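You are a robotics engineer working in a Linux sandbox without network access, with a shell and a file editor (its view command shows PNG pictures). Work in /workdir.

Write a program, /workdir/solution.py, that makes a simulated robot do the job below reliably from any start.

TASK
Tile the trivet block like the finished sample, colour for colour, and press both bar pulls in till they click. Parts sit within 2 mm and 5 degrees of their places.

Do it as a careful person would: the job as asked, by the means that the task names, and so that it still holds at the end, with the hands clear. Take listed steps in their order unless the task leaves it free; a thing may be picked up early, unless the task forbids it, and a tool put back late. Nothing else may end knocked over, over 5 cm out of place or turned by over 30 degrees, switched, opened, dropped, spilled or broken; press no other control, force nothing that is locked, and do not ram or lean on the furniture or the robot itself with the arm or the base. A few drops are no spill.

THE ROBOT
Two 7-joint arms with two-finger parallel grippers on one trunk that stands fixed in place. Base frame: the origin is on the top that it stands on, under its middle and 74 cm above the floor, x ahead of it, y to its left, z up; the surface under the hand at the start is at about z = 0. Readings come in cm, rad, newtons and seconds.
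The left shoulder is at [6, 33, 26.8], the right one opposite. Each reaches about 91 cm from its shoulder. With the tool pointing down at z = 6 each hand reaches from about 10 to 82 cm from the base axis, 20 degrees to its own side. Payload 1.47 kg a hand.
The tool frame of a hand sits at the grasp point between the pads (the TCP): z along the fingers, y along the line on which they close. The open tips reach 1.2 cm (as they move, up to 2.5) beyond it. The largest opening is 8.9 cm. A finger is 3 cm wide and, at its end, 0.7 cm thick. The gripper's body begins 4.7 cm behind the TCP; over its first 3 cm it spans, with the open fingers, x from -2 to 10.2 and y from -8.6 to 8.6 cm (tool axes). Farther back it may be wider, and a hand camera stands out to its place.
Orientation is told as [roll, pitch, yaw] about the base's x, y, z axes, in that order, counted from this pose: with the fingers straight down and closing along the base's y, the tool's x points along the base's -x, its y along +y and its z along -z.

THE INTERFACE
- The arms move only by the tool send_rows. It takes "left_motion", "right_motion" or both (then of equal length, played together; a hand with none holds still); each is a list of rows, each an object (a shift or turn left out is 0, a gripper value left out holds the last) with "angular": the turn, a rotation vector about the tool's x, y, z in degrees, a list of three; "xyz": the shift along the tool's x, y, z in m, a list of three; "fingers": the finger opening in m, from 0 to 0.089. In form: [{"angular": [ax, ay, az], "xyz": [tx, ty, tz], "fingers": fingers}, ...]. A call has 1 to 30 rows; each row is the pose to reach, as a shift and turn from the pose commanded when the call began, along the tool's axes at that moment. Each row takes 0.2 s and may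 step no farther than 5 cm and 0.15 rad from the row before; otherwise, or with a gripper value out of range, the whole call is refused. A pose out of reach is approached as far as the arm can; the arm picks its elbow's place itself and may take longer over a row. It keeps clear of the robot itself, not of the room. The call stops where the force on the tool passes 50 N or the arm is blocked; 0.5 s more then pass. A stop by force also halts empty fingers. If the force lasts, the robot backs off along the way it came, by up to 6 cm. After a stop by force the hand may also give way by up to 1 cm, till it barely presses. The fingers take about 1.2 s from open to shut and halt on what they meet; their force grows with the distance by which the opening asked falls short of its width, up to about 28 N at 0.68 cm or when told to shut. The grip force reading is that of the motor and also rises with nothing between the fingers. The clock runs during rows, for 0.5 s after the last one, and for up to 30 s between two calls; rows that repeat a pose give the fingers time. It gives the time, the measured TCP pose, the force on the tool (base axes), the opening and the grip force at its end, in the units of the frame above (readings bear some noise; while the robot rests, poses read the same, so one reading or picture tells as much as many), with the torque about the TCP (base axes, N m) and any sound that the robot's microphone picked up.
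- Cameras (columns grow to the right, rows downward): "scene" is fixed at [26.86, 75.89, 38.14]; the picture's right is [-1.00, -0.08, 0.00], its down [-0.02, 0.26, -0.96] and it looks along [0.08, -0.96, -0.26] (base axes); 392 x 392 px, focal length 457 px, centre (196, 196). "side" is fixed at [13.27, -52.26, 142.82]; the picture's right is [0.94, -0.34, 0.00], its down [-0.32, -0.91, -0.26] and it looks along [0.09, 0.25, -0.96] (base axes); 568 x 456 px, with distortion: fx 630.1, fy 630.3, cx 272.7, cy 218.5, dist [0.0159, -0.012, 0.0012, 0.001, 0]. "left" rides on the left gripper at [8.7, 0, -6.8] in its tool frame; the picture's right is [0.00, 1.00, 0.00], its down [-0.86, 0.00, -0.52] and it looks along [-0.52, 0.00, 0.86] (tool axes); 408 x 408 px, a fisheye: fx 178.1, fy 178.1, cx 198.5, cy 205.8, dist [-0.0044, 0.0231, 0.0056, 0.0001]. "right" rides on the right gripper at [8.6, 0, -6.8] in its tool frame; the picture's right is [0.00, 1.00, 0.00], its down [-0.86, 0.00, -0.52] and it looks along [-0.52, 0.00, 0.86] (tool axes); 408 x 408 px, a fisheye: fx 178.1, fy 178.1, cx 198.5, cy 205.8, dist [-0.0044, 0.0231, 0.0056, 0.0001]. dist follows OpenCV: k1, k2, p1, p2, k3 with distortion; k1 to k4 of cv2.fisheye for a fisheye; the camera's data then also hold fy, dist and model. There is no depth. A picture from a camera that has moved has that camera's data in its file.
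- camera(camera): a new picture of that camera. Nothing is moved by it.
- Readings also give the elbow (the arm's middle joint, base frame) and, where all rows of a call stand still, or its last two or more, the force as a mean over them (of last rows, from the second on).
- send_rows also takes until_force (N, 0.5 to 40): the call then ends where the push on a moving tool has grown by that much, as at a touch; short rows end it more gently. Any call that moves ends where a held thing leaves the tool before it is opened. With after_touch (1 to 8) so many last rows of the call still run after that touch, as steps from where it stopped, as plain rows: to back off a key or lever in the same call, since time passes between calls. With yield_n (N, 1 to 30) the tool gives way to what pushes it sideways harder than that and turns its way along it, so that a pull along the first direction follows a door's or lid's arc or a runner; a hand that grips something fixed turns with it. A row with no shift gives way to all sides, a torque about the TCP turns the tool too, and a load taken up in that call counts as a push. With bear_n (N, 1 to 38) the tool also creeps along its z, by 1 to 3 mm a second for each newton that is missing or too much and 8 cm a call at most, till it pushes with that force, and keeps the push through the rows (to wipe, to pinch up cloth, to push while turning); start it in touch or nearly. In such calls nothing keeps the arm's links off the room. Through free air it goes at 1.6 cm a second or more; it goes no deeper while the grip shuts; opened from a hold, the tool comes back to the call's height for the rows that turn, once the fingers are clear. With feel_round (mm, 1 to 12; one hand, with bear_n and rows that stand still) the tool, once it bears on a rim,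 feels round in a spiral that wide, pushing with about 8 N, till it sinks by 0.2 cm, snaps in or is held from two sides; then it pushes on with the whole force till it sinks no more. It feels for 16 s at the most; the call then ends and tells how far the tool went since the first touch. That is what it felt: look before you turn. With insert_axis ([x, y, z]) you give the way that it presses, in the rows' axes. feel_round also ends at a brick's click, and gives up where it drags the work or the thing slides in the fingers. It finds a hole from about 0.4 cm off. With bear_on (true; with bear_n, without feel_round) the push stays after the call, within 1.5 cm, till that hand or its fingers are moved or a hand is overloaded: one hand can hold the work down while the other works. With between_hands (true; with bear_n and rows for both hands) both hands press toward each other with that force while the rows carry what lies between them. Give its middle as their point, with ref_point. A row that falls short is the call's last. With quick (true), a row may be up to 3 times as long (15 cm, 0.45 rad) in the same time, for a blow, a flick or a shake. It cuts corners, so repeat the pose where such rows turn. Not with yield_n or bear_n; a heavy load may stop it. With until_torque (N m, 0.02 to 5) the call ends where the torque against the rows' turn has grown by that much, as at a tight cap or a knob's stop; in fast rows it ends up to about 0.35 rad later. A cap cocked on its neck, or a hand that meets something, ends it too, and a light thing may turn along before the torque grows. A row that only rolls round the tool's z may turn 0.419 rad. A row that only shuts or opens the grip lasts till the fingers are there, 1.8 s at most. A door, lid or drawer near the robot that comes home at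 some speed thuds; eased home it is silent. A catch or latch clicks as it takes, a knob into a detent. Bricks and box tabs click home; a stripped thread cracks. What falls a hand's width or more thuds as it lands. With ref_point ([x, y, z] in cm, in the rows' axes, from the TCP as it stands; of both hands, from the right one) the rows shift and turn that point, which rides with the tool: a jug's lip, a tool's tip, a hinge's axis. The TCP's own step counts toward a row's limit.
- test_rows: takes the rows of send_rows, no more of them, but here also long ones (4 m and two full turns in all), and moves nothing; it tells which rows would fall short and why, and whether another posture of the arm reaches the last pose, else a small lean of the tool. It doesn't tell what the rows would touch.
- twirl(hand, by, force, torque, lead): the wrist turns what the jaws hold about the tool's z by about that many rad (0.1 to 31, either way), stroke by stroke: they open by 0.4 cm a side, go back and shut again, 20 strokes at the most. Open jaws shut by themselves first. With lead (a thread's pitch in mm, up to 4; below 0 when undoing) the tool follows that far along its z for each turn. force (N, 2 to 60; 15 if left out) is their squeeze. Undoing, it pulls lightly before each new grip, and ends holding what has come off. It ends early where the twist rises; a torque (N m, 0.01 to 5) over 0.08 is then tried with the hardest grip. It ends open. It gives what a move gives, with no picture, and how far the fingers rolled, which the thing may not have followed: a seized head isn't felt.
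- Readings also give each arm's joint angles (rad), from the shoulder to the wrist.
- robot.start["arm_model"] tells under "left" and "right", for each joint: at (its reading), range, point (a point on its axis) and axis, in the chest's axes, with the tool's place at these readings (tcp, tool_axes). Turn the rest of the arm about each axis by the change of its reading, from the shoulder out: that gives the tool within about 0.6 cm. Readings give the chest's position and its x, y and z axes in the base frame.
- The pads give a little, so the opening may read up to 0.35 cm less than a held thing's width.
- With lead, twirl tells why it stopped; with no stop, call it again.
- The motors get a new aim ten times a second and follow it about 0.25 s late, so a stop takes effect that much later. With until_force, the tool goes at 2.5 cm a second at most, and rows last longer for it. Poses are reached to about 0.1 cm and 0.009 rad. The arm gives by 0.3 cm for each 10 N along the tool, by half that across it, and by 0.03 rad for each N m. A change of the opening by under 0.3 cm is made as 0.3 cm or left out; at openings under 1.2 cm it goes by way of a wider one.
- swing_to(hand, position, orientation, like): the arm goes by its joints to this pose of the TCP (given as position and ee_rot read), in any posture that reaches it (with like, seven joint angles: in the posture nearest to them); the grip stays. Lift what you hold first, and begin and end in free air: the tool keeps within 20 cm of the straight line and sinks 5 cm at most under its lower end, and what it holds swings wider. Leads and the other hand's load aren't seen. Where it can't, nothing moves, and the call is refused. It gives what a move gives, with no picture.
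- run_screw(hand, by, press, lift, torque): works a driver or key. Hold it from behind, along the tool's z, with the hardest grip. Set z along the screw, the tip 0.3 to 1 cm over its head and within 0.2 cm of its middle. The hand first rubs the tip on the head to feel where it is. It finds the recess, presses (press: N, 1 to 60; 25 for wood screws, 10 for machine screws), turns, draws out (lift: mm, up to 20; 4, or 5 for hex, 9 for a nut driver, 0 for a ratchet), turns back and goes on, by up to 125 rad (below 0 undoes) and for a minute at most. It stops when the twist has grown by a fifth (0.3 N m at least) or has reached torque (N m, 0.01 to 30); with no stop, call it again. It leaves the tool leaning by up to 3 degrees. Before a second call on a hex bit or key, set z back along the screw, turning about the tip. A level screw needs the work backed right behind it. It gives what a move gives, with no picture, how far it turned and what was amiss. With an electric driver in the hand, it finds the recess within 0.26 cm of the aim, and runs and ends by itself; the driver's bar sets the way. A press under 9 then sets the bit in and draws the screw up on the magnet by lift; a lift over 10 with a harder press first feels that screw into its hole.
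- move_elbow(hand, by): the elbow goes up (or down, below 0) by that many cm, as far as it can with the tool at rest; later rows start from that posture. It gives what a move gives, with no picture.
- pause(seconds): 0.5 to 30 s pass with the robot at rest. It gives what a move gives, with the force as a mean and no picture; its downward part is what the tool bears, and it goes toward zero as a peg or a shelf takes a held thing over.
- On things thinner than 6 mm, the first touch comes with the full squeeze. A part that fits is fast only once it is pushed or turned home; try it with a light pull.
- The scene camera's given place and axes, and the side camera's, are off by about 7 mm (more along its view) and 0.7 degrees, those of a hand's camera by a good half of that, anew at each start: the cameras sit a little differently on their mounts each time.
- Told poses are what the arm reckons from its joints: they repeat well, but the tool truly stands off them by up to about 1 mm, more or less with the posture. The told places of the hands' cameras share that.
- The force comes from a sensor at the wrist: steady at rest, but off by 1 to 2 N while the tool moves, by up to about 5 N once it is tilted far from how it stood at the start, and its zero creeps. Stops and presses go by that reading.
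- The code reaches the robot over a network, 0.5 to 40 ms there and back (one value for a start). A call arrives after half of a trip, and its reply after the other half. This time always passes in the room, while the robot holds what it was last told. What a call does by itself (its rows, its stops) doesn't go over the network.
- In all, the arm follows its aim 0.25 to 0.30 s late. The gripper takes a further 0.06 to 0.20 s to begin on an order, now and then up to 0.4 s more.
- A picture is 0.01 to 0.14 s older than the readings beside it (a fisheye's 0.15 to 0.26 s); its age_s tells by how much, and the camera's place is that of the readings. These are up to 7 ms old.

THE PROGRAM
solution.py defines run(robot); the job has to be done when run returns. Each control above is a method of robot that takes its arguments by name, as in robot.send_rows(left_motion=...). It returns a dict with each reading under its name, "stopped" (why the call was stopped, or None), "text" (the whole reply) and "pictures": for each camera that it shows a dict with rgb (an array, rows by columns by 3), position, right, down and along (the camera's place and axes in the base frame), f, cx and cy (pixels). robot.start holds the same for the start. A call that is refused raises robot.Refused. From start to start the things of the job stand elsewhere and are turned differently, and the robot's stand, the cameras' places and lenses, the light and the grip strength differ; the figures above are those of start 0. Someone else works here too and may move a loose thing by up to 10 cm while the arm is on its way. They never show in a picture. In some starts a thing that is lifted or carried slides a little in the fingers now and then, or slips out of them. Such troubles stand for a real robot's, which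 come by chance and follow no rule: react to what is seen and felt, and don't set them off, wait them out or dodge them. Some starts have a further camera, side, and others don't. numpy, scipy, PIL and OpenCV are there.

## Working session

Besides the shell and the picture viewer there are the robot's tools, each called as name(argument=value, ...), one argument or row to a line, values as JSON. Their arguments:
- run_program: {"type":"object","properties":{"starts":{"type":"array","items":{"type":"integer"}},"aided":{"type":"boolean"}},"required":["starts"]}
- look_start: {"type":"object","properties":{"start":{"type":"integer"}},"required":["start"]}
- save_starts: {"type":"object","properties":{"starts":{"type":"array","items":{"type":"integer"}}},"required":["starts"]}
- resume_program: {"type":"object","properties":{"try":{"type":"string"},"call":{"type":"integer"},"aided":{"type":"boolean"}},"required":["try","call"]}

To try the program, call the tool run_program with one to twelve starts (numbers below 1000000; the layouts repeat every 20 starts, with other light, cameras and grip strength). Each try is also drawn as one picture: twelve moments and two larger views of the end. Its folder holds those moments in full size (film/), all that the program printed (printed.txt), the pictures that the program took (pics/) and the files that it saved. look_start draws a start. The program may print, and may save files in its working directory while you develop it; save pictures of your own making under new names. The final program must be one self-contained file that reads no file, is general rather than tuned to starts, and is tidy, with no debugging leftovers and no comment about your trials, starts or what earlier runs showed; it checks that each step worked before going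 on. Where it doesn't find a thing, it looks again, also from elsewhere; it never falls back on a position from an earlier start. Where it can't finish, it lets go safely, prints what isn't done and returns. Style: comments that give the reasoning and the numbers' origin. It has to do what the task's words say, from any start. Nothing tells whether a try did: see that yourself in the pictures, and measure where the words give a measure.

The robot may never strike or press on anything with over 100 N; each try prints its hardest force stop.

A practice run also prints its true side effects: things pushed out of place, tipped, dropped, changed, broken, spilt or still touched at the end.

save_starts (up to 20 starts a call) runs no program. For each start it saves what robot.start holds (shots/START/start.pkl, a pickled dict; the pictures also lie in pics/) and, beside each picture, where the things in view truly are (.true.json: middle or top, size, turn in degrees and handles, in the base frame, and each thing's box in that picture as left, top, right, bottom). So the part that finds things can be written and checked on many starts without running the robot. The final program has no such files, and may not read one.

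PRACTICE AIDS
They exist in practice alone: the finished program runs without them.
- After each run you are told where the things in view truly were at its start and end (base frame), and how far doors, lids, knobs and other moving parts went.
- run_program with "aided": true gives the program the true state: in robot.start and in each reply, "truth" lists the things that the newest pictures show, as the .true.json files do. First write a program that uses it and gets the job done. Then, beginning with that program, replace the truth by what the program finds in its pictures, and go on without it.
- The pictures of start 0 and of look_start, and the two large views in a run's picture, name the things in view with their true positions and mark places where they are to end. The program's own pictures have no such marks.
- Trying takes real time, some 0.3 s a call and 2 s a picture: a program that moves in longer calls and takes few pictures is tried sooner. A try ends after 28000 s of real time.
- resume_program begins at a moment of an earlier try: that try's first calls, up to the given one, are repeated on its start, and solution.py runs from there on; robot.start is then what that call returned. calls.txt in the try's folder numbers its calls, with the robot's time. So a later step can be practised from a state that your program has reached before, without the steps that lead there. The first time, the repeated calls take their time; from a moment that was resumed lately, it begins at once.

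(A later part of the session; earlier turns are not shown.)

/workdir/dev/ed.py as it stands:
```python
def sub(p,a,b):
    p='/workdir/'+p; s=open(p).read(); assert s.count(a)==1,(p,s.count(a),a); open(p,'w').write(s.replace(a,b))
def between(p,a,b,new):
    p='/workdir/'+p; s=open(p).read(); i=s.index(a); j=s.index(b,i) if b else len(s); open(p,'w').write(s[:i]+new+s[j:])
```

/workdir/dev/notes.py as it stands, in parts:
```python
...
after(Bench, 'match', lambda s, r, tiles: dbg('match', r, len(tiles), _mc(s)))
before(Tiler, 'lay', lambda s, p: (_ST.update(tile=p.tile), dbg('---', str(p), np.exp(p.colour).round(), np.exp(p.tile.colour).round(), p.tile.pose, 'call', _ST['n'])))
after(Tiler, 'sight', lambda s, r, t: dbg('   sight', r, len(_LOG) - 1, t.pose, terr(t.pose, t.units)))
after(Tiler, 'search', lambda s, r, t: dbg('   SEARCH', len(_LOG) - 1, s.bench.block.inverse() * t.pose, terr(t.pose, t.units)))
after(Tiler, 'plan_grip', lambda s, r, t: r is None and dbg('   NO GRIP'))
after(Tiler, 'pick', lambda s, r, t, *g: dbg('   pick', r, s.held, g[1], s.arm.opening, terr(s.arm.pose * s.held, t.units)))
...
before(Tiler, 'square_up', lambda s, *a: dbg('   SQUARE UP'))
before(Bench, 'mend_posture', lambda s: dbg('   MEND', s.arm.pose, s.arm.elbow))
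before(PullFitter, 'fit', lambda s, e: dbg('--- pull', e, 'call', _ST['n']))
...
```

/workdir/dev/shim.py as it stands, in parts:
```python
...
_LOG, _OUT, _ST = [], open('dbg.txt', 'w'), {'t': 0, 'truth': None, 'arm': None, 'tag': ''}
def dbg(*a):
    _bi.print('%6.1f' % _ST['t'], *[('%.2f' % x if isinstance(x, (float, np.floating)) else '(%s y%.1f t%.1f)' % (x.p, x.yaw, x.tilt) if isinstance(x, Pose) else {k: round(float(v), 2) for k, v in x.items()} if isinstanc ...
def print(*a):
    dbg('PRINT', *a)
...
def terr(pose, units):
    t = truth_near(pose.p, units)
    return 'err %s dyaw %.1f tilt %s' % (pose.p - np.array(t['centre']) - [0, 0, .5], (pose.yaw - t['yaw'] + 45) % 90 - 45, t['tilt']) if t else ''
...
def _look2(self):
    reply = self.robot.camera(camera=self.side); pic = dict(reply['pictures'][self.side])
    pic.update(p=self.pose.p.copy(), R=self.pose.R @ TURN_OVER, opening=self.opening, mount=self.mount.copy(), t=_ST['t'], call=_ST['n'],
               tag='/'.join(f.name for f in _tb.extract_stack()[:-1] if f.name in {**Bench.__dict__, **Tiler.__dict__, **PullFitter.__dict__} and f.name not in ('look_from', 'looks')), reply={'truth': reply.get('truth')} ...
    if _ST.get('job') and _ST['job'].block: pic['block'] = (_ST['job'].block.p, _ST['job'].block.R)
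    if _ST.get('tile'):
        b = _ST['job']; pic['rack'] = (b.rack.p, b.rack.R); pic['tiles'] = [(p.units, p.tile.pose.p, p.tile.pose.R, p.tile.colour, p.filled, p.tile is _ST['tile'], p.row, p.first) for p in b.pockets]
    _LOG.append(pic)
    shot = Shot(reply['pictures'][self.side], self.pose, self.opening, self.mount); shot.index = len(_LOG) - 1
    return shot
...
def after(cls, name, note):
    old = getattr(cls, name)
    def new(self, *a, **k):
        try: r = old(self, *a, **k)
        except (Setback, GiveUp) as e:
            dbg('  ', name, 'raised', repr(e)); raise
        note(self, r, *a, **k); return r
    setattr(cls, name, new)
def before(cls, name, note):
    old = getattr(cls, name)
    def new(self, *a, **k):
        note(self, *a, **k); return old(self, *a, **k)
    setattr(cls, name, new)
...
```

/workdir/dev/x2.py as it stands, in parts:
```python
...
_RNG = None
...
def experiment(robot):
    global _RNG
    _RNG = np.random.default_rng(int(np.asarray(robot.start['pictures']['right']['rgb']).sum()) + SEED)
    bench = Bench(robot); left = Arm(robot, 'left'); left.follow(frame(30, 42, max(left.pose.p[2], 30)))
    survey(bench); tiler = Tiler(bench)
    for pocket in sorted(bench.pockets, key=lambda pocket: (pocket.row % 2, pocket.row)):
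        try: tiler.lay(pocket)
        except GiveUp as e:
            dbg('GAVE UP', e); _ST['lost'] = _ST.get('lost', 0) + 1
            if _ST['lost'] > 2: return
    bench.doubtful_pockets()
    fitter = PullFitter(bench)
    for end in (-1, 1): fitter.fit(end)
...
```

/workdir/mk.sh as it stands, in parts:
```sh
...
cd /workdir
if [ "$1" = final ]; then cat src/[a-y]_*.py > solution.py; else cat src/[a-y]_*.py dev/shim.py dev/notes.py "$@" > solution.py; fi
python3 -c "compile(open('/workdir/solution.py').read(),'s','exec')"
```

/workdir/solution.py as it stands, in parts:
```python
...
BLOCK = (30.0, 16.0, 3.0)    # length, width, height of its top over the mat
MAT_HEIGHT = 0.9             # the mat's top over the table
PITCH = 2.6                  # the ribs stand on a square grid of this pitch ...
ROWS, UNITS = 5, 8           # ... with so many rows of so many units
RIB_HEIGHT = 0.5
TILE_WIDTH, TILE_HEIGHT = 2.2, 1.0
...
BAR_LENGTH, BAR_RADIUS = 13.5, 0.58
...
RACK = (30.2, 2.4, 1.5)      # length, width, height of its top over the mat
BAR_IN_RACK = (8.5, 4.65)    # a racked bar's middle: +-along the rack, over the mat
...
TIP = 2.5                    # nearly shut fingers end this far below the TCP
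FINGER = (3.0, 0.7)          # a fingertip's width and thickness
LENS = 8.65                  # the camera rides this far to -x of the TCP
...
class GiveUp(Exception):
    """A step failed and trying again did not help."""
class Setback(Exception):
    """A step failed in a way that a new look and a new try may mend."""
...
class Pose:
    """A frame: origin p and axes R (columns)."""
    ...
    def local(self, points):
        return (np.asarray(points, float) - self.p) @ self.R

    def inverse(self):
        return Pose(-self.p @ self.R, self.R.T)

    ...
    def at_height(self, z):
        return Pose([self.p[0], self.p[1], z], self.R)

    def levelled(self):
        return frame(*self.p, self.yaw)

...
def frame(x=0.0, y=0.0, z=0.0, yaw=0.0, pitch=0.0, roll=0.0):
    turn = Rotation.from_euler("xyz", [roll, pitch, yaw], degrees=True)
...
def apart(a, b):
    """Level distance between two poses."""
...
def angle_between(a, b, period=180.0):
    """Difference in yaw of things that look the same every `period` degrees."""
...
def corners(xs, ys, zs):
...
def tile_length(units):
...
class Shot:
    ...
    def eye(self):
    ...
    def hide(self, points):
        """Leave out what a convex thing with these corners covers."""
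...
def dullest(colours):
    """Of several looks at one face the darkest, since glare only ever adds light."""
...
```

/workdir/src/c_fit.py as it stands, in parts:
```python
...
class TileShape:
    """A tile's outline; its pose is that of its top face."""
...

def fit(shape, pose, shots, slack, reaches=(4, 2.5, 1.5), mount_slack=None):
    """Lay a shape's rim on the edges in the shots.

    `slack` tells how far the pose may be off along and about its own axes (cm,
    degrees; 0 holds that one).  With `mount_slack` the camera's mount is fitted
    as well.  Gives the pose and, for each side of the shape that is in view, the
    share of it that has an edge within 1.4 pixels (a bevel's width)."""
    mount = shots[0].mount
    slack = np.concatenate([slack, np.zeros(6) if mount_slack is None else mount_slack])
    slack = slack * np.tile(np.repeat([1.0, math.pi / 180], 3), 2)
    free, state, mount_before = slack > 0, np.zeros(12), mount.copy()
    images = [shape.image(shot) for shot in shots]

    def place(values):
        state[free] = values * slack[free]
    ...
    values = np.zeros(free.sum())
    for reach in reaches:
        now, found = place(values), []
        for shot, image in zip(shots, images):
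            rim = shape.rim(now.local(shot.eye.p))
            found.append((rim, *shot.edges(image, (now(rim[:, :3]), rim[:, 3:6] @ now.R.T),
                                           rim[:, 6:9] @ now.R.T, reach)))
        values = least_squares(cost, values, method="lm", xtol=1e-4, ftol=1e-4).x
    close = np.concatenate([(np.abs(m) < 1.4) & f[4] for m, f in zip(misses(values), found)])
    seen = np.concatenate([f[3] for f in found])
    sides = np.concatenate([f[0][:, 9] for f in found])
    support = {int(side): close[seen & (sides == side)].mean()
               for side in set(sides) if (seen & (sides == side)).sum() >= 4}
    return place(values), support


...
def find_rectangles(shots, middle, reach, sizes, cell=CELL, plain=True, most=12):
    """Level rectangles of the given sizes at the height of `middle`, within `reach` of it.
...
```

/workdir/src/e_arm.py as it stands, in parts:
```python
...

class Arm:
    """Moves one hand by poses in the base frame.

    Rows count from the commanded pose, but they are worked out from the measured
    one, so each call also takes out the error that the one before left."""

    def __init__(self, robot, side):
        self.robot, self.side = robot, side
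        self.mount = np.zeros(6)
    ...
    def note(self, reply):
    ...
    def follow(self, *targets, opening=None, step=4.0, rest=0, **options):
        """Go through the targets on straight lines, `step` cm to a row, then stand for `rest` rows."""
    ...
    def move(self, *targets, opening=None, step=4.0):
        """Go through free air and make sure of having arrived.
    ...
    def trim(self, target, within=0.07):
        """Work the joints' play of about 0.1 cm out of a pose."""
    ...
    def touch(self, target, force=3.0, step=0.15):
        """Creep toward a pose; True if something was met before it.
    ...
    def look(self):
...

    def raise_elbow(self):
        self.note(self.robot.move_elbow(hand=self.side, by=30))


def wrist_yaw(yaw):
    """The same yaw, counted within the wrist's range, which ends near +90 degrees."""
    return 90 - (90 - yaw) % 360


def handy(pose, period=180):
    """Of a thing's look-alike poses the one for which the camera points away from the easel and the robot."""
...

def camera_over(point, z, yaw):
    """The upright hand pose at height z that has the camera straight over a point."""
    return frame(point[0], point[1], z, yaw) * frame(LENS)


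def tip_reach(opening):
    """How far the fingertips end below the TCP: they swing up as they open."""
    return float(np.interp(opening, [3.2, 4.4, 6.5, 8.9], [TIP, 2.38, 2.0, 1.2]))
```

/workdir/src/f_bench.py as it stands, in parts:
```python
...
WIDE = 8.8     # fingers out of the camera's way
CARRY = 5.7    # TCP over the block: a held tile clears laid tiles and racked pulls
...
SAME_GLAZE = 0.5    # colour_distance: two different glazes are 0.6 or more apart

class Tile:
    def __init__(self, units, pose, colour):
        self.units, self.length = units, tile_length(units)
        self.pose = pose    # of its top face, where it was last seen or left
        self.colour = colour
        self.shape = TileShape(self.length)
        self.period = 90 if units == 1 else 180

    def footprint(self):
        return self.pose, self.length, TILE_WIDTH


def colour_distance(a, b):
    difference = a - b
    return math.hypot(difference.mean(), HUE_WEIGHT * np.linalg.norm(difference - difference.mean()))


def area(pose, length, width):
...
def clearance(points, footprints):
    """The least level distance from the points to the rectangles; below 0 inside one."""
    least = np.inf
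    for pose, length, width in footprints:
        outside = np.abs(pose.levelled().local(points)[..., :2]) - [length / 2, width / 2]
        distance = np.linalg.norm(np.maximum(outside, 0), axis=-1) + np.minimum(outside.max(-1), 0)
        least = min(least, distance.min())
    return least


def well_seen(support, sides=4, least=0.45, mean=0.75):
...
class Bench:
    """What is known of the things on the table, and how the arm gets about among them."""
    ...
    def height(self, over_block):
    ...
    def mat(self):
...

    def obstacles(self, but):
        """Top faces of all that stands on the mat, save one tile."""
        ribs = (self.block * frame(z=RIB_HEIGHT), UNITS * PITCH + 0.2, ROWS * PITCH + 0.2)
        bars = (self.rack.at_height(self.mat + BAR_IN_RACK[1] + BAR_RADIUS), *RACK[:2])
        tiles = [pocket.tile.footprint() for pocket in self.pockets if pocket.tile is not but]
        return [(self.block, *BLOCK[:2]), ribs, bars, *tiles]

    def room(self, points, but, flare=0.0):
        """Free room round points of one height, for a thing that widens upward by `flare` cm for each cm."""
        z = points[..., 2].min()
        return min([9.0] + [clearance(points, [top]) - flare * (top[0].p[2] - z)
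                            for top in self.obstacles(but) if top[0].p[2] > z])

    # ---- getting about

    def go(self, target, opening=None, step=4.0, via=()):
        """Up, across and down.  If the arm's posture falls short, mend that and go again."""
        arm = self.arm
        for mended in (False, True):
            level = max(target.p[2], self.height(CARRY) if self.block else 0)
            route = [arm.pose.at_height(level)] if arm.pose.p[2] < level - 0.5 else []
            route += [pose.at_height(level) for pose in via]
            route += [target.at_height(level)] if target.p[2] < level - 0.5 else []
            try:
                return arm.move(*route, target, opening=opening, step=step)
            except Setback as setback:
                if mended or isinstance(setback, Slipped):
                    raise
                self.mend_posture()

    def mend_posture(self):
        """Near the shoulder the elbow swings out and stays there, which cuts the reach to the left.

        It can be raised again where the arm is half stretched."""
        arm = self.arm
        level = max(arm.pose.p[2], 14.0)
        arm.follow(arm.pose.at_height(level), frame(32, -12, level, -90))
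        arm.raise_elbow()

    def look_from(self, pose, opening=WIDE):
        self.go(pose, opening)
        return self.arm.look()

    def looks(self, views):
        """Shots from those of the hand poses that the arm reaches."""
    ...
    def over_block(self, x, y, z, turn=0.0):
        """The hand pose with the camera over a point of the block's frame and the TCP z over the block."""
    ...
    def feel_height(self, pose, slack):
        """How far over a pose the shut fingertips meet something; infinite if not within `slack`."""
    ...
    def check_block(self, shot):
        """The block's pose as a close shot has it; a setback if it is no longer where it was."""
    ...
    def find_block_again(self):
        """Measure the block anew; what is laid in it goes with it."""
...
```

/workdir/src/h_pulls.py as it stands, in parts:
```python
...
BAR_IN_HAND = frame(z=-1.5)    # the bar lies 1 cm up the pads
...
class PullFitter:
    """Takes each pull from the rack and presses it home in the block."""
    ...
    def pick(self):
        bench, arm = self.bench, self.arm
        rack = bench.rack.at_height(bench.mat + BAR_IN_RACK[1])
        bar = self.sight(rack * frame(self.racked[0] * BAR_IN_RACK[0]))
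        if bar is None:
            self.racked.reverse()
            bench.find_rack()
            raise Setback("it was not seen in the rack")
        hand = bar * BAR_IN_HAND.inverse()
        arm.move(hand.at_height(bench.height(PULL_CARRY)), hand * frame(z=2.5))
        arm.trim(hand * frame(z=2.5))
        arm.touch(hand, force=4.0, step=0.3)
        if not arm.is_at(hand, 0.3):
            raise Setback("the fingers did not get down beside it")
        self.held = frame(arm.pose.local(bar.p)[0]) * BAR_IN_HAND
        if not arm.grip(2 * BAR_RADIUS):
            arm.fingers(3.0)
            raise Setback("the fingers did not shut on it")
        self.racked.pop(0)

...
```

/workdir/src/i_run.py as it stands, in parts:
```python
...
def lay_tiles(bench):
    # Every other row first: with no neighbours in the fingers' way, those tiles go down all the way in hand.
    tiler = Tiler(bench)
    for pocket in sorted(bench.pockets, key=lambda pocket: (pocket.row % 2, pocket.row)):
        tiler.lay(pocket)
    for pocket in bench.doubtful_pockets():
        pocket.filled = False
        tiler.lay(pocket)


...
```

```bash
cd /workdir/dev && python3 - <<'E'
from ed import *
sub('src/c_fit.py','reaches=(4, 2.5, 1.5), mount_slack=None):','reaches=(4, 2.5, 1.5), mount_slack=None, within=1.4):')
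sub('src/c_fit.py',"np.abs(m) < 1.4","np.abs(m) < within")
sub('src/c_fit.py',"share of it that has an edge within 1.4 pixels (a bevel's width).","share of it that has an edge `within` so many pixels; 1.4 are a bevel's width.")
between('src/e_arm.py','    def raise_elbow','def wrist_yaw','''    def swing_home(self):
        """Back to the pose and the posture that the arm had at the start."""
        start = {name: self.robot.start[f"{self.side}_{name}"] for name in ("position", "ee_rot", "joint angles")}
        try:
            self.note(self.robot.swing_to(hand=self.side, position=start["position"], orientation=start["ee_rot"],
                                          like=start["joint angles"]))
        except self.robot.Refused:
            self.note(self.robot.move_elbow(hand=self.side, by=30))


''')
between('src/e_arm.py','def camera_over','def tip_reach','''def camera_over(point, z, yaw):
    """An upright hand pose at height z that has the camera straight over a point.

    Within 20 cm of the shoulder the elbow jams, so there the hand is turned outward."""
    hand = frame(point[0], point[1], z, yaw) * frame(LENS)
    return hand if apart(hand, SHOULDER) > 20 or z < 10 else frame(point[0] + LENS, point[1], z)


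''')
sub('src/e_arm.py','''class Arm:''','''SHOULDER = Pose((6, -33, 26.8))


class Arm:''')
between('src/f_bench.py','    def mend_posture','    def look_from','')
sub('src/f_bench.py','''                self.mend_posture()
''','''                arm.follow(arm.pose.at_height(27))    # a swing may sink 5 cm: that still clears the easel
                arm.swing_home()
''')
sub('src/f_bench.py',"If the arm's posture falls short, mend that and go again.","If the elbow has drifted to where the arm falls short, reset it and go again.")
between('src/f_bench.py','class Tile:','def colour_distance','''class Tile:
    def __init__(self, units, pose, colour):
        self.units, self.length = units, tile_length(units)
        self.colour = colour
        self.pose = pose         # of its upper face, where it was last seen or left
        self.shape = TileShape(self.length)
        self.astray = False      # it is no longer there

    @property
    def on_edge(self):
        return self.shape.height > self.shape.width

    def footprint(self):
        return self.pose, self.length, self.shape.width


''')
between('src/f_bench.py','    def obstacles','    # ---- getting about','''    def tiles(self, but=None):
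        return [pocket.tile for pocket in self.pockets if pocket.tile is not but and not pocket.tile.astray]

    def room(self, points, but):
        """The least level distance from the points to anything that stands higher than they do, save one tile."""
        ribs = (self.block * frame(z=RIB_HEIGHT), UNITS * PITCH + 0.2, ROWS * PITCH + 0.2)
        bars = (self.rack.at_height(self.mat + BAR_IN_RACK[1] + BAR_RADIUS), *RACK[:2])
        tops = [(self.block, *BLOCK[:2]), ribs, bars, *(tile.footprint() for tile in self.tiles(but))]
        return min(clearance(points[points[..., 2] < top[0].p[2]], [top]) for top in tops)

''')
sub('src/f_bench.py',"least = min(least, distance.min())","least = distance.min(initial=least)")
sub('src/h_pulls.py',"        hand = bar * BAR_IN_HAND.inverse()\n","        hand = bar * BAR_IN_HAND.inverse()\n")
between('src/i_run.py','    tiler = Tiler(bench)','    for pocket in bench.doubtful','''    tiler = Tiler(bench)
    order = sorted(bench.pockets, key=lambda pocket: (pocket.row % 2, pocket.row))
    for pocket in [pocket for pocket in order if not tiler.lay(pocket, may_wait=True)]:
        tiler.lay(pocket)
''')
E
cat > ../src/g_tiles.py <<'E'


# ---------------------------------------------------------------- finding a stray tile

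def spot(bench, tile, shots):
    """The likeliest place of a stray tile in shots from a few sides: (score, pose, shape).

    One shot gives the direction to it; its height and lean come from all together.
    A tile in plain view scores about 0.9, an empty pocket of its size below 0.5."""
    flat, on_edge = TileShape(tile.length), TileShape(tile.length, TILE_HEIGHT, TILE_WIDTH)
    # It may lie flat, lean on something or stand on its edge; each is another rectangle from above.
    postures = [(flat, 0), (flat, 35), (flat, 60), (on_edge, 0)]
    sizes = [(tile.length * math.cos(math.radians(lean)) + TILE_HEIGHT * math.sin(math.radians(lean)), shape.width)
             for shape, lean in postures]
    guesses = [[] for _ in postures]
    for shot, level in product(shots, np.linspace(bench.mat + TILE_HEIGHT, bench.height(2 * TILE_HEIGHT), 4)):
        for score, k, pose in find_rectangles([shot], shot.eye.at_height(level).p, 13, sizes, most=6):
            colour = shot.colour(pose, *sizes[k])
            if colour is not None and colour_distance(colour, tile.colour) < 2 * SAME_GLAZE:
                guesses[k].append((score, pose))
    best = (0.0, None, None)
    for (shape, lean), some in zip(postures, guesses):
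        for (_, guess), pitch in product(sorted(some, key=lambda hit: -hit[0])[:16], {lean, -lean}):
            start = guess * frame(pitch=pitch) * frame(z=TILE_HEIGHT / 2 if lean else 0)
            pose, support = fit(shape, start, shots, (0.5, 0.5, 1, 12, 12, 5), (7, 5, 3.5, 2.5, 1.5), within=0.8)
            colour = dullest(shot.colour(pose, tile.length, shape.width) for shot in shots)
            if len(support) == 4 and colour is not None and is_free(bench, tile, pose * frame(z=-shape.height / 2)):
                shares = list(support.values())
                score = (np.mean(shares) + min(shares)) / 2 - 0.35 * colour_distance(colour, tile.colour)
                if score > best[0]:
                    best = (score, pose, shape)
    return best


def is_free(bench, tile, middle):
    """Whether a tile's middle could be here: over the table, and in neither the block nor another tile."""
    point = middle.p[None]
    solids = [(frame(z=0.25) * bench.block, *BLOCK[:2]), *(other.footprint() for other in bench.tiles(tile))]
    higher = [solid for solid in solids if solid[0].p[2] > middle.p[2]]
    return middle.p[2] > bench.mat - MAT_HEIGHT and clearance(point, higher) > 0


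def settle(bench, tile, pose, shape):
    """Note where a tile was found.  Height is seen better than lean: at the mat's height it lies flat."""
    level = bench.mat + shape.height
    tile.pose = pose.levelled().at_height(level) if abs(pose.p[2] - level) < 0.25 else pose
    tile.shape, tile.astray = shape, False


def look_round(bench, tile, x, y):
    """Look for a stray tile round a point of the block's frame.  Loose tiles there may have been knocked too."""
    shots = bench.looks([bench.over_block(x + dx, y + dy, 10) for dx, dy in ((-5, 0), (2, 4), (2, -4))])
    if len(shots) < 2:
        return 0.0, None, None
    for other in bench.tiles(tile):
        if other.pose.p[2] < bench.height(0) and apart(other.pose, bench.block * frame(x, y)) < 9:
            pose, support = fit(other.shape, other.pose, shots, (0.3, 0.3, 0, 0, 0, 3))
            if well_seen(support, 4, 0.3, 0.6):
                other.pose = pose
            else:
                score, pose, shape = spot(bench, other, shots)
                if score > 0.7:    # else it may just lie under the stray one
                    settle(bench, other, pose, shape)
    return spot(bench, tile, shots)


def search(bench, tile):
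    """Look for a tile round its last place, then all over the mat."""
    tile.astray = True
    last = bench.block.local(tile.pose.p)[:2]
    whole_mat = sorted(product(range(-36, 37, 12), (-3, 11)), key=lambda station: math.dist(station, last))
    best = (0.35, None, None)    # a poor match is tried only if there is no better one
    for station in [last, *whole_mat][:SEARCH_STATIONS]:
        found = look_round(bench, tile, *station)
        if found[0] > 0.3:
            place = bench.block.local(found[1].p)[:2]
            if found[0] < 0.7 or math.dist(place, station) > 7:
                found = look_round(bench, tile, *place)
        best = max(best, found, key=lambda hit: hit[0])
        if best[0] > 0.55:
            break
    if best[1] is None:
        raise GiveUp("a tile was lost")
    settle(bench, tile, *best[1:])


# ---------------------------------------------------------------- laying the tiles

SEARCH_STATIONS = 4
GRIP_DEPTH = 0.45    # fingertips under a tile's top: they stay just over the ribs


def finger_points(tips, opening):
    """Points in both fingers, whose backs widen upward by about 0.3 cm for each cm."""
    points = []
    for side, rise in product((-1, 1), np.arange(0, 5, 0.8)):
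        thickness = FINGER[1] + 0.3 * rise
        points.append(area(tips * frame(0, side * (opening + thickness) / 2, rise), FINGER[0], thickness))
    return np.array(points)


class Tiler:
    """Takes each tile to its pocket."""

    def __init__(self, bench):
        self.bench, self.arm = bench, bench.arm
        self.held = None    # the tile's pose in the hand

    def lay(self, pocket, may_wait=False):
        """Lay a pocket's tile; False if it is hemmed in and waits till its neighbours are gone.

        Each round brings the tile a step nearer; after a setback the next one begins with a search."""
        bench, tile = self.bench, pocket.tile
        for attempt in range(10):
            try:
                if self.arm.holding:
                    self.set_aside(tile)
                if tile.astray or not self.sight(tile):
                    search(bench, tile)
                if apart(tile.pose, bench.block * pocket.place) < 1.2 and not tile.on_edge and self.seat(pocket):
                    return True
                grip = self.plan_grip(tile, attempt)
                if grip is None and may_wait and self.lies_flat(tile):
                    return False
                if grip is None:
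                    self.shove_clear(tile)
                elif self.pick(tile, *grip):
                    self.place(tile, pocket)
                    if self.seat(pocket):
                        return True
                    raise Setback("it does not sit in its pocket")
            except Setback as setback:
                print(f"{pocket}: {setback}")
                tile.astray = True
                if isinstance(setback, Slipped):
                    tile.pose = self.arm.pose
        raise GiveUp(f"{pocket} could not be laid")

    # ---- taking a tile up

    def lies_flat(self, tile):
        return abs(tile.pose.p[2] - self.bench.mat - TILE_HEIGHT) < 0.1

    def sight(self, tile):
        """Look straight down on a tile, where no side face blurs its outline.  False if it is not there."""
        pose = handy(tile.pose.levelled(), 90 if tile.units == 1 else 180)
        shot = self.bench.look_from(camera_over(pose.p, self.bench.height(CARRY), pose.yaw), 3.8)
        seen, support = fit(tile.shape, pose, [shot], (0.3, 0.3, 0, 0, 0, 3), (5, 2.5, 1.5))
        if well_seen(support):
            tile.pose = seen
        return well_seen(support)

    def plan_grip(self, tile, attempt):
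        """Where the fingers have room beside a tile: (hand pose, opening, width), or None.

        Best is the middle of its long sides; its ends and a narrower opening
        come second.  Later attempts try other places along it."""
        wanted = (0, 0, 0, 0.25, -0.25)[attempt % 5]
        best = (math.inf, None)
        for turn, width, length in ((0, tile.shape.width, tile.length), (90, tile.length, tile.shape.width)):
            for play, share in product((1.6, 0.8), np.linspace(-0.5, 0.5, 11)):
                face = tile.pose * frame(yaw=turn) * frame(share * length)
                tips = handy(face.levelled()) * frame(z=-GRIP_DEPTH)
                room = self.bench.room(finger_points(tips, width + play), tile)
                cost = (abs(share - wanted) + (width > tile.shape.width) + angle_between(tips, self.bench.block) / 900
                        - 0.5 * play - min(room, 0.5))
                if width + play <= WIDE and room > 0.15 and cost < best[0] and (turn == 0 or tile.pose.tilt < 30):
                    best = (cost, (tips * frame(z=tip_reach(width)), width + play, width))
        return best[1]

    def pick(self, tile, hand, opening, width):
        """Grip a tile.  True if it is held level and by its long sides, so that it can be laid."""
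        arm = self.arm
        flat = self.lies_flat(tile)
        over = hand * frame(z=1.2 if flat else 3.0)
        self.bench.go(over, opening)
        arm.trim(over, 0.12)
        # Where its height is less sure, the fingers go deeper if they can.
        arm.touch(hand * frame(z=0 if flat else -0.4), force=4.0, step=0.3)
        if arm.pose.p[2] > hand.p[2] + 0.25:
            raise Setback("the fingers did not get down beside it")
        held = arm.pose.inverse() * tile.pose
        if not arm.grip(width):
            arm.fingers(opening)
            raise Setback("the fingers did not shut on it")
        by_ends = width > tile.shape.width
        self.held = frame(held.p[0], 0, held.p[2], 90 if by_ends else 0)    # the pads centre and square it
        return flat and not by_ends

    def shove(self, start, end):
        """Push sideways with the shut fingertips, which go from one pose to the other."""
        arm = self.arm
        start, end = start * frame(z=TIP), end * frame(z=TIP)
        self.bench.go(start * frame(z=1.5), 0.0)
        if not arm.touch(start, force=4.0, step=0.3):
            arm.touch(end, force=4.0, step=0.2)
        arm.move(arm.pose * frame(z=1.5))

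    def shove_clear(self, tile):
        """Push a hemmed-in tile along its length, the way that has more room."""
        pose, push = handy(tile.pose.levelled()) * frame(z=-GRIP_DEPTH), 3.0
        behind = (tile.length + FINGER[0]) / 2

        def room(way):
            fingers = finger_points(pose * frame(-way * (behind + 0.5)), 0.0)
            ahead = area(pose * frame(way * (tile.length + push) / 2), push, TILE_WIDTH - 0.4)
            return min(self.bench.room(fingers, tile), self.bench.room(ahead, tile))

        way = max((-1, 1), key=room)
        self.shove(pose * frame(-way * (behind + 0.5)), pose * frame(way * (push - behind)))
        tile.astray = True

    # ---- putting it down

    def set_aside(self, tile):
        """Put the held tile flat on a free place of the mat, to be gripped afresh."""
        bench, arm = self.bench, self.arm

        def merit(place):
            room = bench.room(area(frame(z=-TILE_HEIGHT) * place, tile.length + 2, TILE_WIDTH), tile)
            return min(room, 6.0 if tile.on_edge else 3.0) - 0.01 * apart(place, arm.pose)

        place = max(bench.spare_places, key=merit)
        hand = handy(place * frame(yaw=-self.held.yaw)) * frame(*-self.held.p)
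        bench.go(hand.at_height(bench.height(CARRY + 2)), step=2.5)    # a leaning tile hangs lower
        arm.touch(hand * frame(z=-0.5), step=0.4)
        top = arm.pose * self.held
        tile.pose, tile.astray = top.at_height(place.p[2]), False
        self.let_go()
        if tile.on_edge:
            # A push at its upper edge tips it over.
            top = handy(top) * frame(z=-GRIP_DEPTH)
            self.shove(top * frame(0, -1.8), top * frame(0, 0.6))
            tile.astray = True

    def measure_held(self, tile, shot):
        """Where the tile is in the fingers now, or None.  It can only slide along the pads."""
        best = (1.0, None)    # one end has to be seen in full, or both by half
        most = round((tile.length / 2 + 1) / 0.25)
        for slide in sorted(0.25 * np.arange(-most, most + 1), key=abs):
            pose, support = fit(tile.shape, shot.hand * self.held * frame(slide), [shot],
                                (0.2, 0.05, 0.1, 0, 2, 0), (3, 1.5))
            score = support.get(0, 0) + support.get(1, 0) - 0.3 * min(abs(slide), 1.5)
            if score >= best[0]:
                best = (score, shot.hand.inverse() * pose)
            if slide == 0 and score > 1.5:
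                break
        return best[1]

    def place(self, tile, pocket):
        """Carry a tile to its pocket, lower it by touch and let go."""
        bench, arm = self.bench, self.arm
        # It travels along its own row or a laid one, never over a slot too narrow for the fingers.
        lane = pocket.place.p[1] - (PITCH if pocket.row % 2 else 0)
        via = [bench.block * frame(x, lane) for x in (bench.block.local(arm.pose.p)[0], pocket.place.p[0])]
        hover = frame(z=TILE_HEIGHT + 0.45)    # its underside 0.45 cm over its neighbours
        bench.go(hover * bench.block * pocket.place * self.held.inverse(), step=2.5, via=via)
        shot = arm.look()
        seen = self.measure_held(tile, shot)
        if seen is None or seen.tilt > 5:
            raise Setback("it does not lie straight in the fingers")
        half = tile.length / 2 + 0.2
        shot.hide((shot.hand * seen)(corners((-half, half), (-1.3, 1.3), (0, -1.1))))
        block = bench.check_block(shot)
        if block is None:
            bench.find_block_again()
            raise Setback("the block was not where it had been")
        # This look and the one before the grip are both good to 0.1 cm: take the mean, unless it has slid.
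        slide = seen.p[0] - self.held.p[0]
        self.held = self.held * frame(slide if abs(slide) > 0.2 else slide / 2)
        hand = block * pocket.place * self.held.inverse()
        arm.trim(hover * hand)
        arm.touch(frame(z=-0.4) * hand)
        tile.pose = bench.block * pocket.place
        self.let_go()

    def let_go(self):
        arm = self.arm
        arm.fingers(min(arm.opening + 0.8, WIDE))
        arm.move(frame(z=1.5) * arm.pose)

    def seat(self, pocket):
        """Feel whether a tile is down in its pocket, and square it up if not."""
        bench = self.bench
        place = bench.block * pocket.place
        for squared in (False, True):
            if apart(self.arm.pose, place) > 1.5:
                bench.go(place.at_height(bench.height(CARRY)))
            # With one edge on a rib, it stands 0.25 cm proud even under the fingertips.
            if abs(bench.feel_height(place, 1.2)) < 0.13:
                pocket.tile.pose, pocket.filled = place, True
                return True
            if not squared:
                self.square_up(place, pocket.tile.length)
        return False

    def square_up(self, place, length):
        """Sweep in from all four sides, just over the laid tiles: what stands proud slides off the ribs."""
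        arm = self.arm
        skim = place * frame(z=0.1)
        arm.move(skim * frame(z=TIP + 1.5), opening=4.4)
        if not arm.touch(skim * frame(z=TIP), force=4.0, step=0.3):
            arm.fingers(TILE_WIDTH + 0.1)
            arm.fingers(TILE_WIDTH + 1.0)
        flush = (length + FINGER[0]) / 2 + 0.05
        for way in (-1, 1):
            self.shove(skim * frame(way * (flush + 1.3)), skim * frame(way * flush))
E
python3 - <<'E'
from ed import *
between('dev/notes.py',"after(Tiler, 'search'","after(Tiler, 'plan_grip'",'''_search, _look_round, _settle = search, look_round, settle
def search(b, t):
    _search(b, t); dbg('   SEARCH', len(_LOG) - 1, b.block.inverse() * t.pose, 'EDGE' * t.on_edge, terr(t.pose, t.units))
def look_round(b, t, x, y):
    r = _look_round(b, t, x, y)
    if r[0] < 0.7: dbg('     round', len(_LOG) - 1, x, y, r[0], r[1] and b.block.inverse() * r[1])
    return r
def settle(b, t, pose, shape):
    if t is not _ST['tile']: dbg('     NEIGHBOUR', t.units, b.block.inverse() * t.pose, '->', b.block.inverse() * pose, terr(pose, t.units))
    _settle(b, t, pose, shape)
before(Tiler, 'pick', lambda s, t, h, o, w: _ST.update(hand=h))
''')
sub('dev/notes.py',"lambda s, r, t: r is None and","lambda s, r, t, a: r is None and")
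sub('dev/notes.py',"before(Bench, 'mend_posture', lambda s: dbg('   MEND', s.arm.pose, s.arm.elbow))","before(Arm, 'swing_home', lambda s: dbg('   MEND', s.pose, s.elbow))\nafter(Arm, 'swing_home', lambda s, r: dbg('   MENDED', s.pose, s.elbow))")
sub('dev/notes.py',"before(Tiler, 'lay', lambda s, p: (","before(Tiler, 'lay', lambda s, p, **k: (")
sub('dev/shim.py',"            dbg('  ', name, 'raised', repr(e)); raise","            dbg('  ', name, 'raised', repr(e), *([_ST['hand'].inverse() * self.arm.pose, _ST['f']] if name == 'pick' and 'hand' in _ST else [])); raise")
sub('dev/shim.py',"{**Bench.__dict__, **Tiler.__dict__, **PullFitter.__dict__}","{**Bench.__dict__, **Tiler.__dict__, **PullFitter.__dict__, 'search': 0}")
between('dev/x2.py',"    for pocket in sorted(bench","    bench.doubtful","""    if _RNG.random() < 2:
        bench.go(frame(22.3, -42.6, 13.9, -90)); bench.arm.follow(frame(24, -39.8, 13.9, -90), frame(18.3, -39.8, 13.9, -90)); dbg('stuck?', bench.arm.pose, bench.arm.elbow)
        bench.go(frame(22.3, -28.5, 9.6, -90)); dbg('free', bench.arm.pose, bench.arm.elbow)
    order = sorted(bench.pockets, key=lambda pocket: (pocket.row % 2, pocket.row))
    for pocket in [pocket for pocket in order if not tiler.lay(pocket, may_wait=True)]: tiler.lay(pocket)
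""")
E
cat > ../lg.sh <<'E'
#!/bin/bash
# lg.sh run starts...: the unusual lines of the logs
r=$1; shift
for s in "$@"; do echo "== $s"; grep -v '   sight True\|   pick True\|   held\|blockcheck \[\|let_go\|feel -*0.0[0-9]\|injected\|SET ASIDE\| rack \| block (\|   bar \|inserted\|   bear\|HEARD\|feel 0.[12]\|--- pull\|doubtful \[\]' /workdir/runs/${r}_start$s/dbg.txt | sed 's/\[[ 0-9.]*\] \[[ 0-9.]*\] (.*) call/call/; s/the tile of //; s/  */ /g; s/units //; s/ y0.0 t0.0//' | awk '/--- row/{h=$0;next} {if(h!=""){print h;h=""} print}' | cut -c1-${W:-150}; done
E
chmod +x ../lg.sh; cd ..; ./mk.sh dev/x2.py && python3 -m pyflakes solution.py 2>/dev/null | head
```

```text
(no output)
```

run_program(
  starts=[17,18,19],
  aided=true,
)

```text
start 17: the program ran to its end; ended at 336 s after 176 calls; force stops 0; side effects: none; picture: runs/012_start17/film.png
truly, at the start (base frame, cm): trivet block middle [27.5, -22.0, 2.6], turned -90.0 degrees; long tile middle [24.5, -46.0, 1.4], turned -89.0 degrees; square tile middle [24.5, -55.4, 1.4], turned -90.0 degrees; long tile middle [24.5, 2.0, 1.4], turned -92.0 degrees; square tile middle [24.5, 11.4, 1.4], turned -90.0 degrees; medium tile middle [30.0, -44.7, 1.4], turned -92.0 degrees; short tile middle [30.0, -54.1, 1.4], turned -91.0 degrees; medium tile middle [30.0, 0.7, 1.4], turned -88.0 degrees; short tile middle [30.0, 10.1, 1.4], turned -90.0 degrees; medium tile middle [35.5, -44.7, 1.4], turned -88.0 degrees; short tile middle [35.5, -54.1, 1.4], turned -92.0 degrees; medium tile middle [35.5, 0.7, 1.4], turned -89.0 degrees; short tile middle [35.5, 10.1, 1.4], turned -91.0 degrees; medium tile middle [41.0, -44.7, 1.4], turned -88.0 degrees; short tile middle [41.0, -54.1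, 1.4], turned -91.0 degrees; medium tile middle [41.0, 0.7, 1.4], turned -92.0 degrees
truly, at the end (base frame, cm): trivet block middle [27.5, -22.0, 2.6], turned -90.0 degrees; long tile middle [24.5, -46.0, 1.4], turned -89.0 degrees; square tile middle [24.5, -55.4, 1.4], turned -90.0 degrees; long tile middle [24.5, 2.0, 1.4], turned -92.0 degrees; square tile middle [24.5, 11.4, 1.4], turned -90.0 degrees; medium tile middle [19.1, -41.2, 1.4], turned -84.0 degrees; short tile middle [30.0, -54.1, 1.4], turned -91.0 degrees; medium tile middle [30.0, 0.7, 1.4], turned -88.0 degrees; short tile middle [30.0, 10.1, 1.4], turned -90.0 degrees; medium tile middle [35.5, -44.7, 1.4], turned -88.0 degrees; short tile middle [35.5, -54.1, 1.4], turned -92.0 degrees; medium tile middle [35.5, 0.7, 1.4], turned -89.0 degrees; short tile middle [35.5, 10.1, 1.4], turned -91.0 degrees; medium tile middle [41.0, -44.7, 1.4], turned -88.0 degrees; short tile middle [41.0, -54.1, 1.4], turned -91.0 degrees; medium tile middle [41.0, 0.7, 1.4], turned -92.0 degrees
File "solution.py", line 1454, in run
    try: (globals().get('experiment') or _run)(_Proxy(robot))
         ~~~~~~~~~~~~~~~~~~~~~~~~~~~~~~~~~~~~~^^^^^^^^^^^^^^^
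  File "solution.py", line 1545, in experiment
    for pocket in [pocket for pocket in order if not tiler.lay(pocket, may_wait=True)]: tiler.lay(pocket)
                                                     ~~~~~~~~~^^^^^^^^^^^^^^^^^^^^^^^
  File "solution.py", line 1448, in new
    note(self, *a, **k); return old(self, *a, **k)
                                ~~~^^^^^^^^^^^^^^^
  File "solution.py", line 1060, in lay
    raise GiveUp(f"{pocket} could not be laid")
<run_path>.GiveUp: the tile of row 1, units 1 to 3 could not be laid

start 18: the program ran to its end; ended at 82 s after 49 calls; force stops 0; side effects: tv tile0 is still touched; picture: runs/012_start18/film.png
truly, at the start (base frame, cm): trivet block middle [27.5, -22.0, 2.6], turned -90.0 degrees; long tile middle [24.5, -46.0, 1.4], turned -89.0 degrees; square tile middle [24.5, -55.4, 1.4], turned -90.0 degrees; long tile middle [24.5, 2.0, 1.4], turned -92.0 degrees; square tile middle [24.5, 11.4, 1.4], turned -90.0 degrees; medium tile middle [30.0, -44.7, 1.4], turned -92.0 degrees; short tile middle [30.0, -54.1, 1.4], turned -91.0 degrees; medium tile middle [30.0, 0.7, 1.4], turned -88.0 degrees; short tile middle [30.0, 10.1, 1.4], turned -90.0 degrees; medium tile middle [35.5, -44.7, 1.4], turned -88.0 degrees; short tile middle [35.5, -54.1, 1.4], turned -92.0 degrees; medium tile middle [35.5, 0.7, 1.4], turned -89.0 degrees; short tile middle [35.5, 10.1, 1.4], turned -91.0 degrees; medium tile middle [41.0, -44.7, 1.4], turned -88.0 degrees; short tile middle [41.0, -54.1, 1.4], turned -91.0 degrees; medium tile middle [41.0, 0.7, 1.4], turned -92.0 degrees
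truly, at the end (base frame, cm): trivet block middle [27.5, -22.0, 2.6], turned -90.0 degrees; long tile middle [24.5, -46.0, 1.4], turned -89.0 degrees; square tile middle [24.5, -55.4, 1.4], turned -90.0 degrees; long tile middle [24.5, 2.0, 1.4], turned -92.0 degrees; square tile middle [24.5, 11.4, 1.4], turned -90.0 degrees; medium tile middle [30.0, -44.7, 1.4], turned -92.0 degrees; short tile middle [30.0, -54.1, 1.4], turned -91.0 degrees; medium tile middle [30.0, 0.7, 1.4], turned -88.0 degrees; short tile middle [30.0, 10.1, 1.4], turned -90.0 degrees; medium tile middle [35.5, -44.7, 1.4], turned -88.0 degrees; short tile middle [35.5, -54.1, 1.4], turned -92.0 degrees; medium tile middle [35.5, 0.7, 1.4], turned -89.0 degrees; short tile middle [35.5, 10.1, 1.4], turned -91.0 degrees; medium tile middle [41.0, -44.7, 1.4], turned -88.0 degrees; short tile middle [41.0, -54.1, 1.4], turned -91.0 degrees; medium tile middle [41.0, 0.7, 1.4], turned -92.0 degrees
     ~~~~~~~~~^^^^^^^^^^^^^^^^^^^^^^^
  File "solution.py", line 1448, in new
    note(self, *a, **k); return old(self, *a, **k)
                                ~~~^^^^^^^^^^^^^^^
  File "solution.py", line 1051, in lay
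    self.place(tile, pocket)
    ~~~~~~~~~~^^^^^^^^^^^^^^
  File "solution.py", line 1529, in _place2
    if abs(x) < 37 and -6 < y < 15 and 0.15 < room < 1.3 and b.room(area(spot * frame(z=-.9), 3, 5), tile, 0) > -1.2 and clearance(area(spot, 3.2, 6), [(b.block, 30, 16), (b.rack, 30.2, 2.4)]) > 0:
                                                             ~~~~~~^^^^^^^^^^^^^^^^^^^^^^^^^^^^^^^^^^^^^^^^^^
TypeError: Bench.room() takes 3 positional arguments but 4 were given

start 19: the program ran to its end; ended at 211 s after 117 calls; force stops 0; side effects: tv tile15 is still touched; picture: runs/012_start19/film.png
truly, at the start (base frame, cm): trivet block middle [27.5, -22.0, 2.6], turned -90.0 degrees; long tile middle [24.5, -46.0, 1.4], turned -89.0 degrees; square tile middle [24.5, -55.4, 1.4], turned -90.0 degrees; long tile middle [24.5, 2.0, 1.4], turned -92.0 degrees; square tile middle [24.5, 11.4, 1.4], turned -90.0 degrees; medium tile middle [30.0, -44.7, 1.4], turned -92.0 degrees; short tile middle [30.0, -54.1, 1.4], turned -91.0 degrees; medium tile middle [30.0, 0.7, 1.4], turned -88.0 degrees; short tile middle [30.0, 10.1, 1.4], turned -90.0 degrees; medium tile middle [35.5, -44.7, 1.4], turned -88.0 degrees; short tile middle [35.5, -54.1, 1.4], turned -92.0 degrees; medium tile middle [35.5, 0.7, 1.4], turned -89.0 degrees; short tile middle [35.5, 10.1, 1.4], turned -91.0 degrees; medium tile middle [41.0, -44.7, 1.4], turned -88.0 degrees; short tile middle [41.0, -54.1, 1.4], turned -91.0 degrees; medium tile middle [41.0, 0.7, 1.4], turned -92.0 degrees
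truly, at the end (base frame, cm): trivet block middle [27.5, -22.0, 2.6], turned -90.0 degrees; long tile middle [24.5, -46.0, 1.4], turned -89.0 degrees; square tile middle [24.5, -55.4, 1.4], turned -90.0 degrees; long tile middle [24.5, 1.6, 1.4], turned -91.0 degrees; square tile middle [24.5, 11.4, 1.4], turned -90.0 degrees; medium tile middle [22.3, -15.5, 4.4], turned -90.0 degrees; short tile middle [30.0, -54.1, 1.4], turned -91.0 degrees; medium tile middle [30.0, 0.7, 1.4], turned -88.0 degrees; short tile middle [22.3, -22.0, 4.4], turned -90.0 degrees; medium tile middle [35.5, -44.7, 1.4], turned -88.0 degrees; short tile middle [35.5, -54.1, 1.4], turned -92.0 degrees; medium tile middle [35.5, 0.7, 1.4], turned -89.0 degrees; short tile middle [35.5, 10.1, 1.4], turned -91.0 degrees; medium tile middle [41.0, -44.7, 1.4], turned -88.0 degrees; short tile middle [41.0, -54.1, 1.4], turned -91.0 degrees; medium tile middle [41.0, 0.7, 1.4], turned -92.0 degrees
     ~~~~~~~~~^^^^^^^^^^^^^^^^^^^^^^^
  File "solution.py", line 1448, in new
    note(self, *a, **k); return old(self, *a, **k)
                                ~~~^^^^^^^^^^^^^^^
  File "solution.py", line 1051, in lay
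    self.place(tile, pocket)
    ~~~~~~~~~~^^^^^^^^^^^^^^
  File "solution.py", line 1529, in _place2
    if abs(x) < 37 and -6 < y < 15 and 0.15 < room < 1.3 and b.room(area(spot * frame(z=-.9), 3, 5), tile, 0) > -1.2 and clearance(area(spot, 3.2, 6), [(b.block, 30, 16), (b.rack, 30.2, 2.4)]) > 0:
                                                             ~~~~~~^^^^^^^^^^^^^^^^^^^^^^^^^^^^^^^^^^^^^^^^^^
TypeError: Bench.room() takes 3 positional arguments but 4 were given
```

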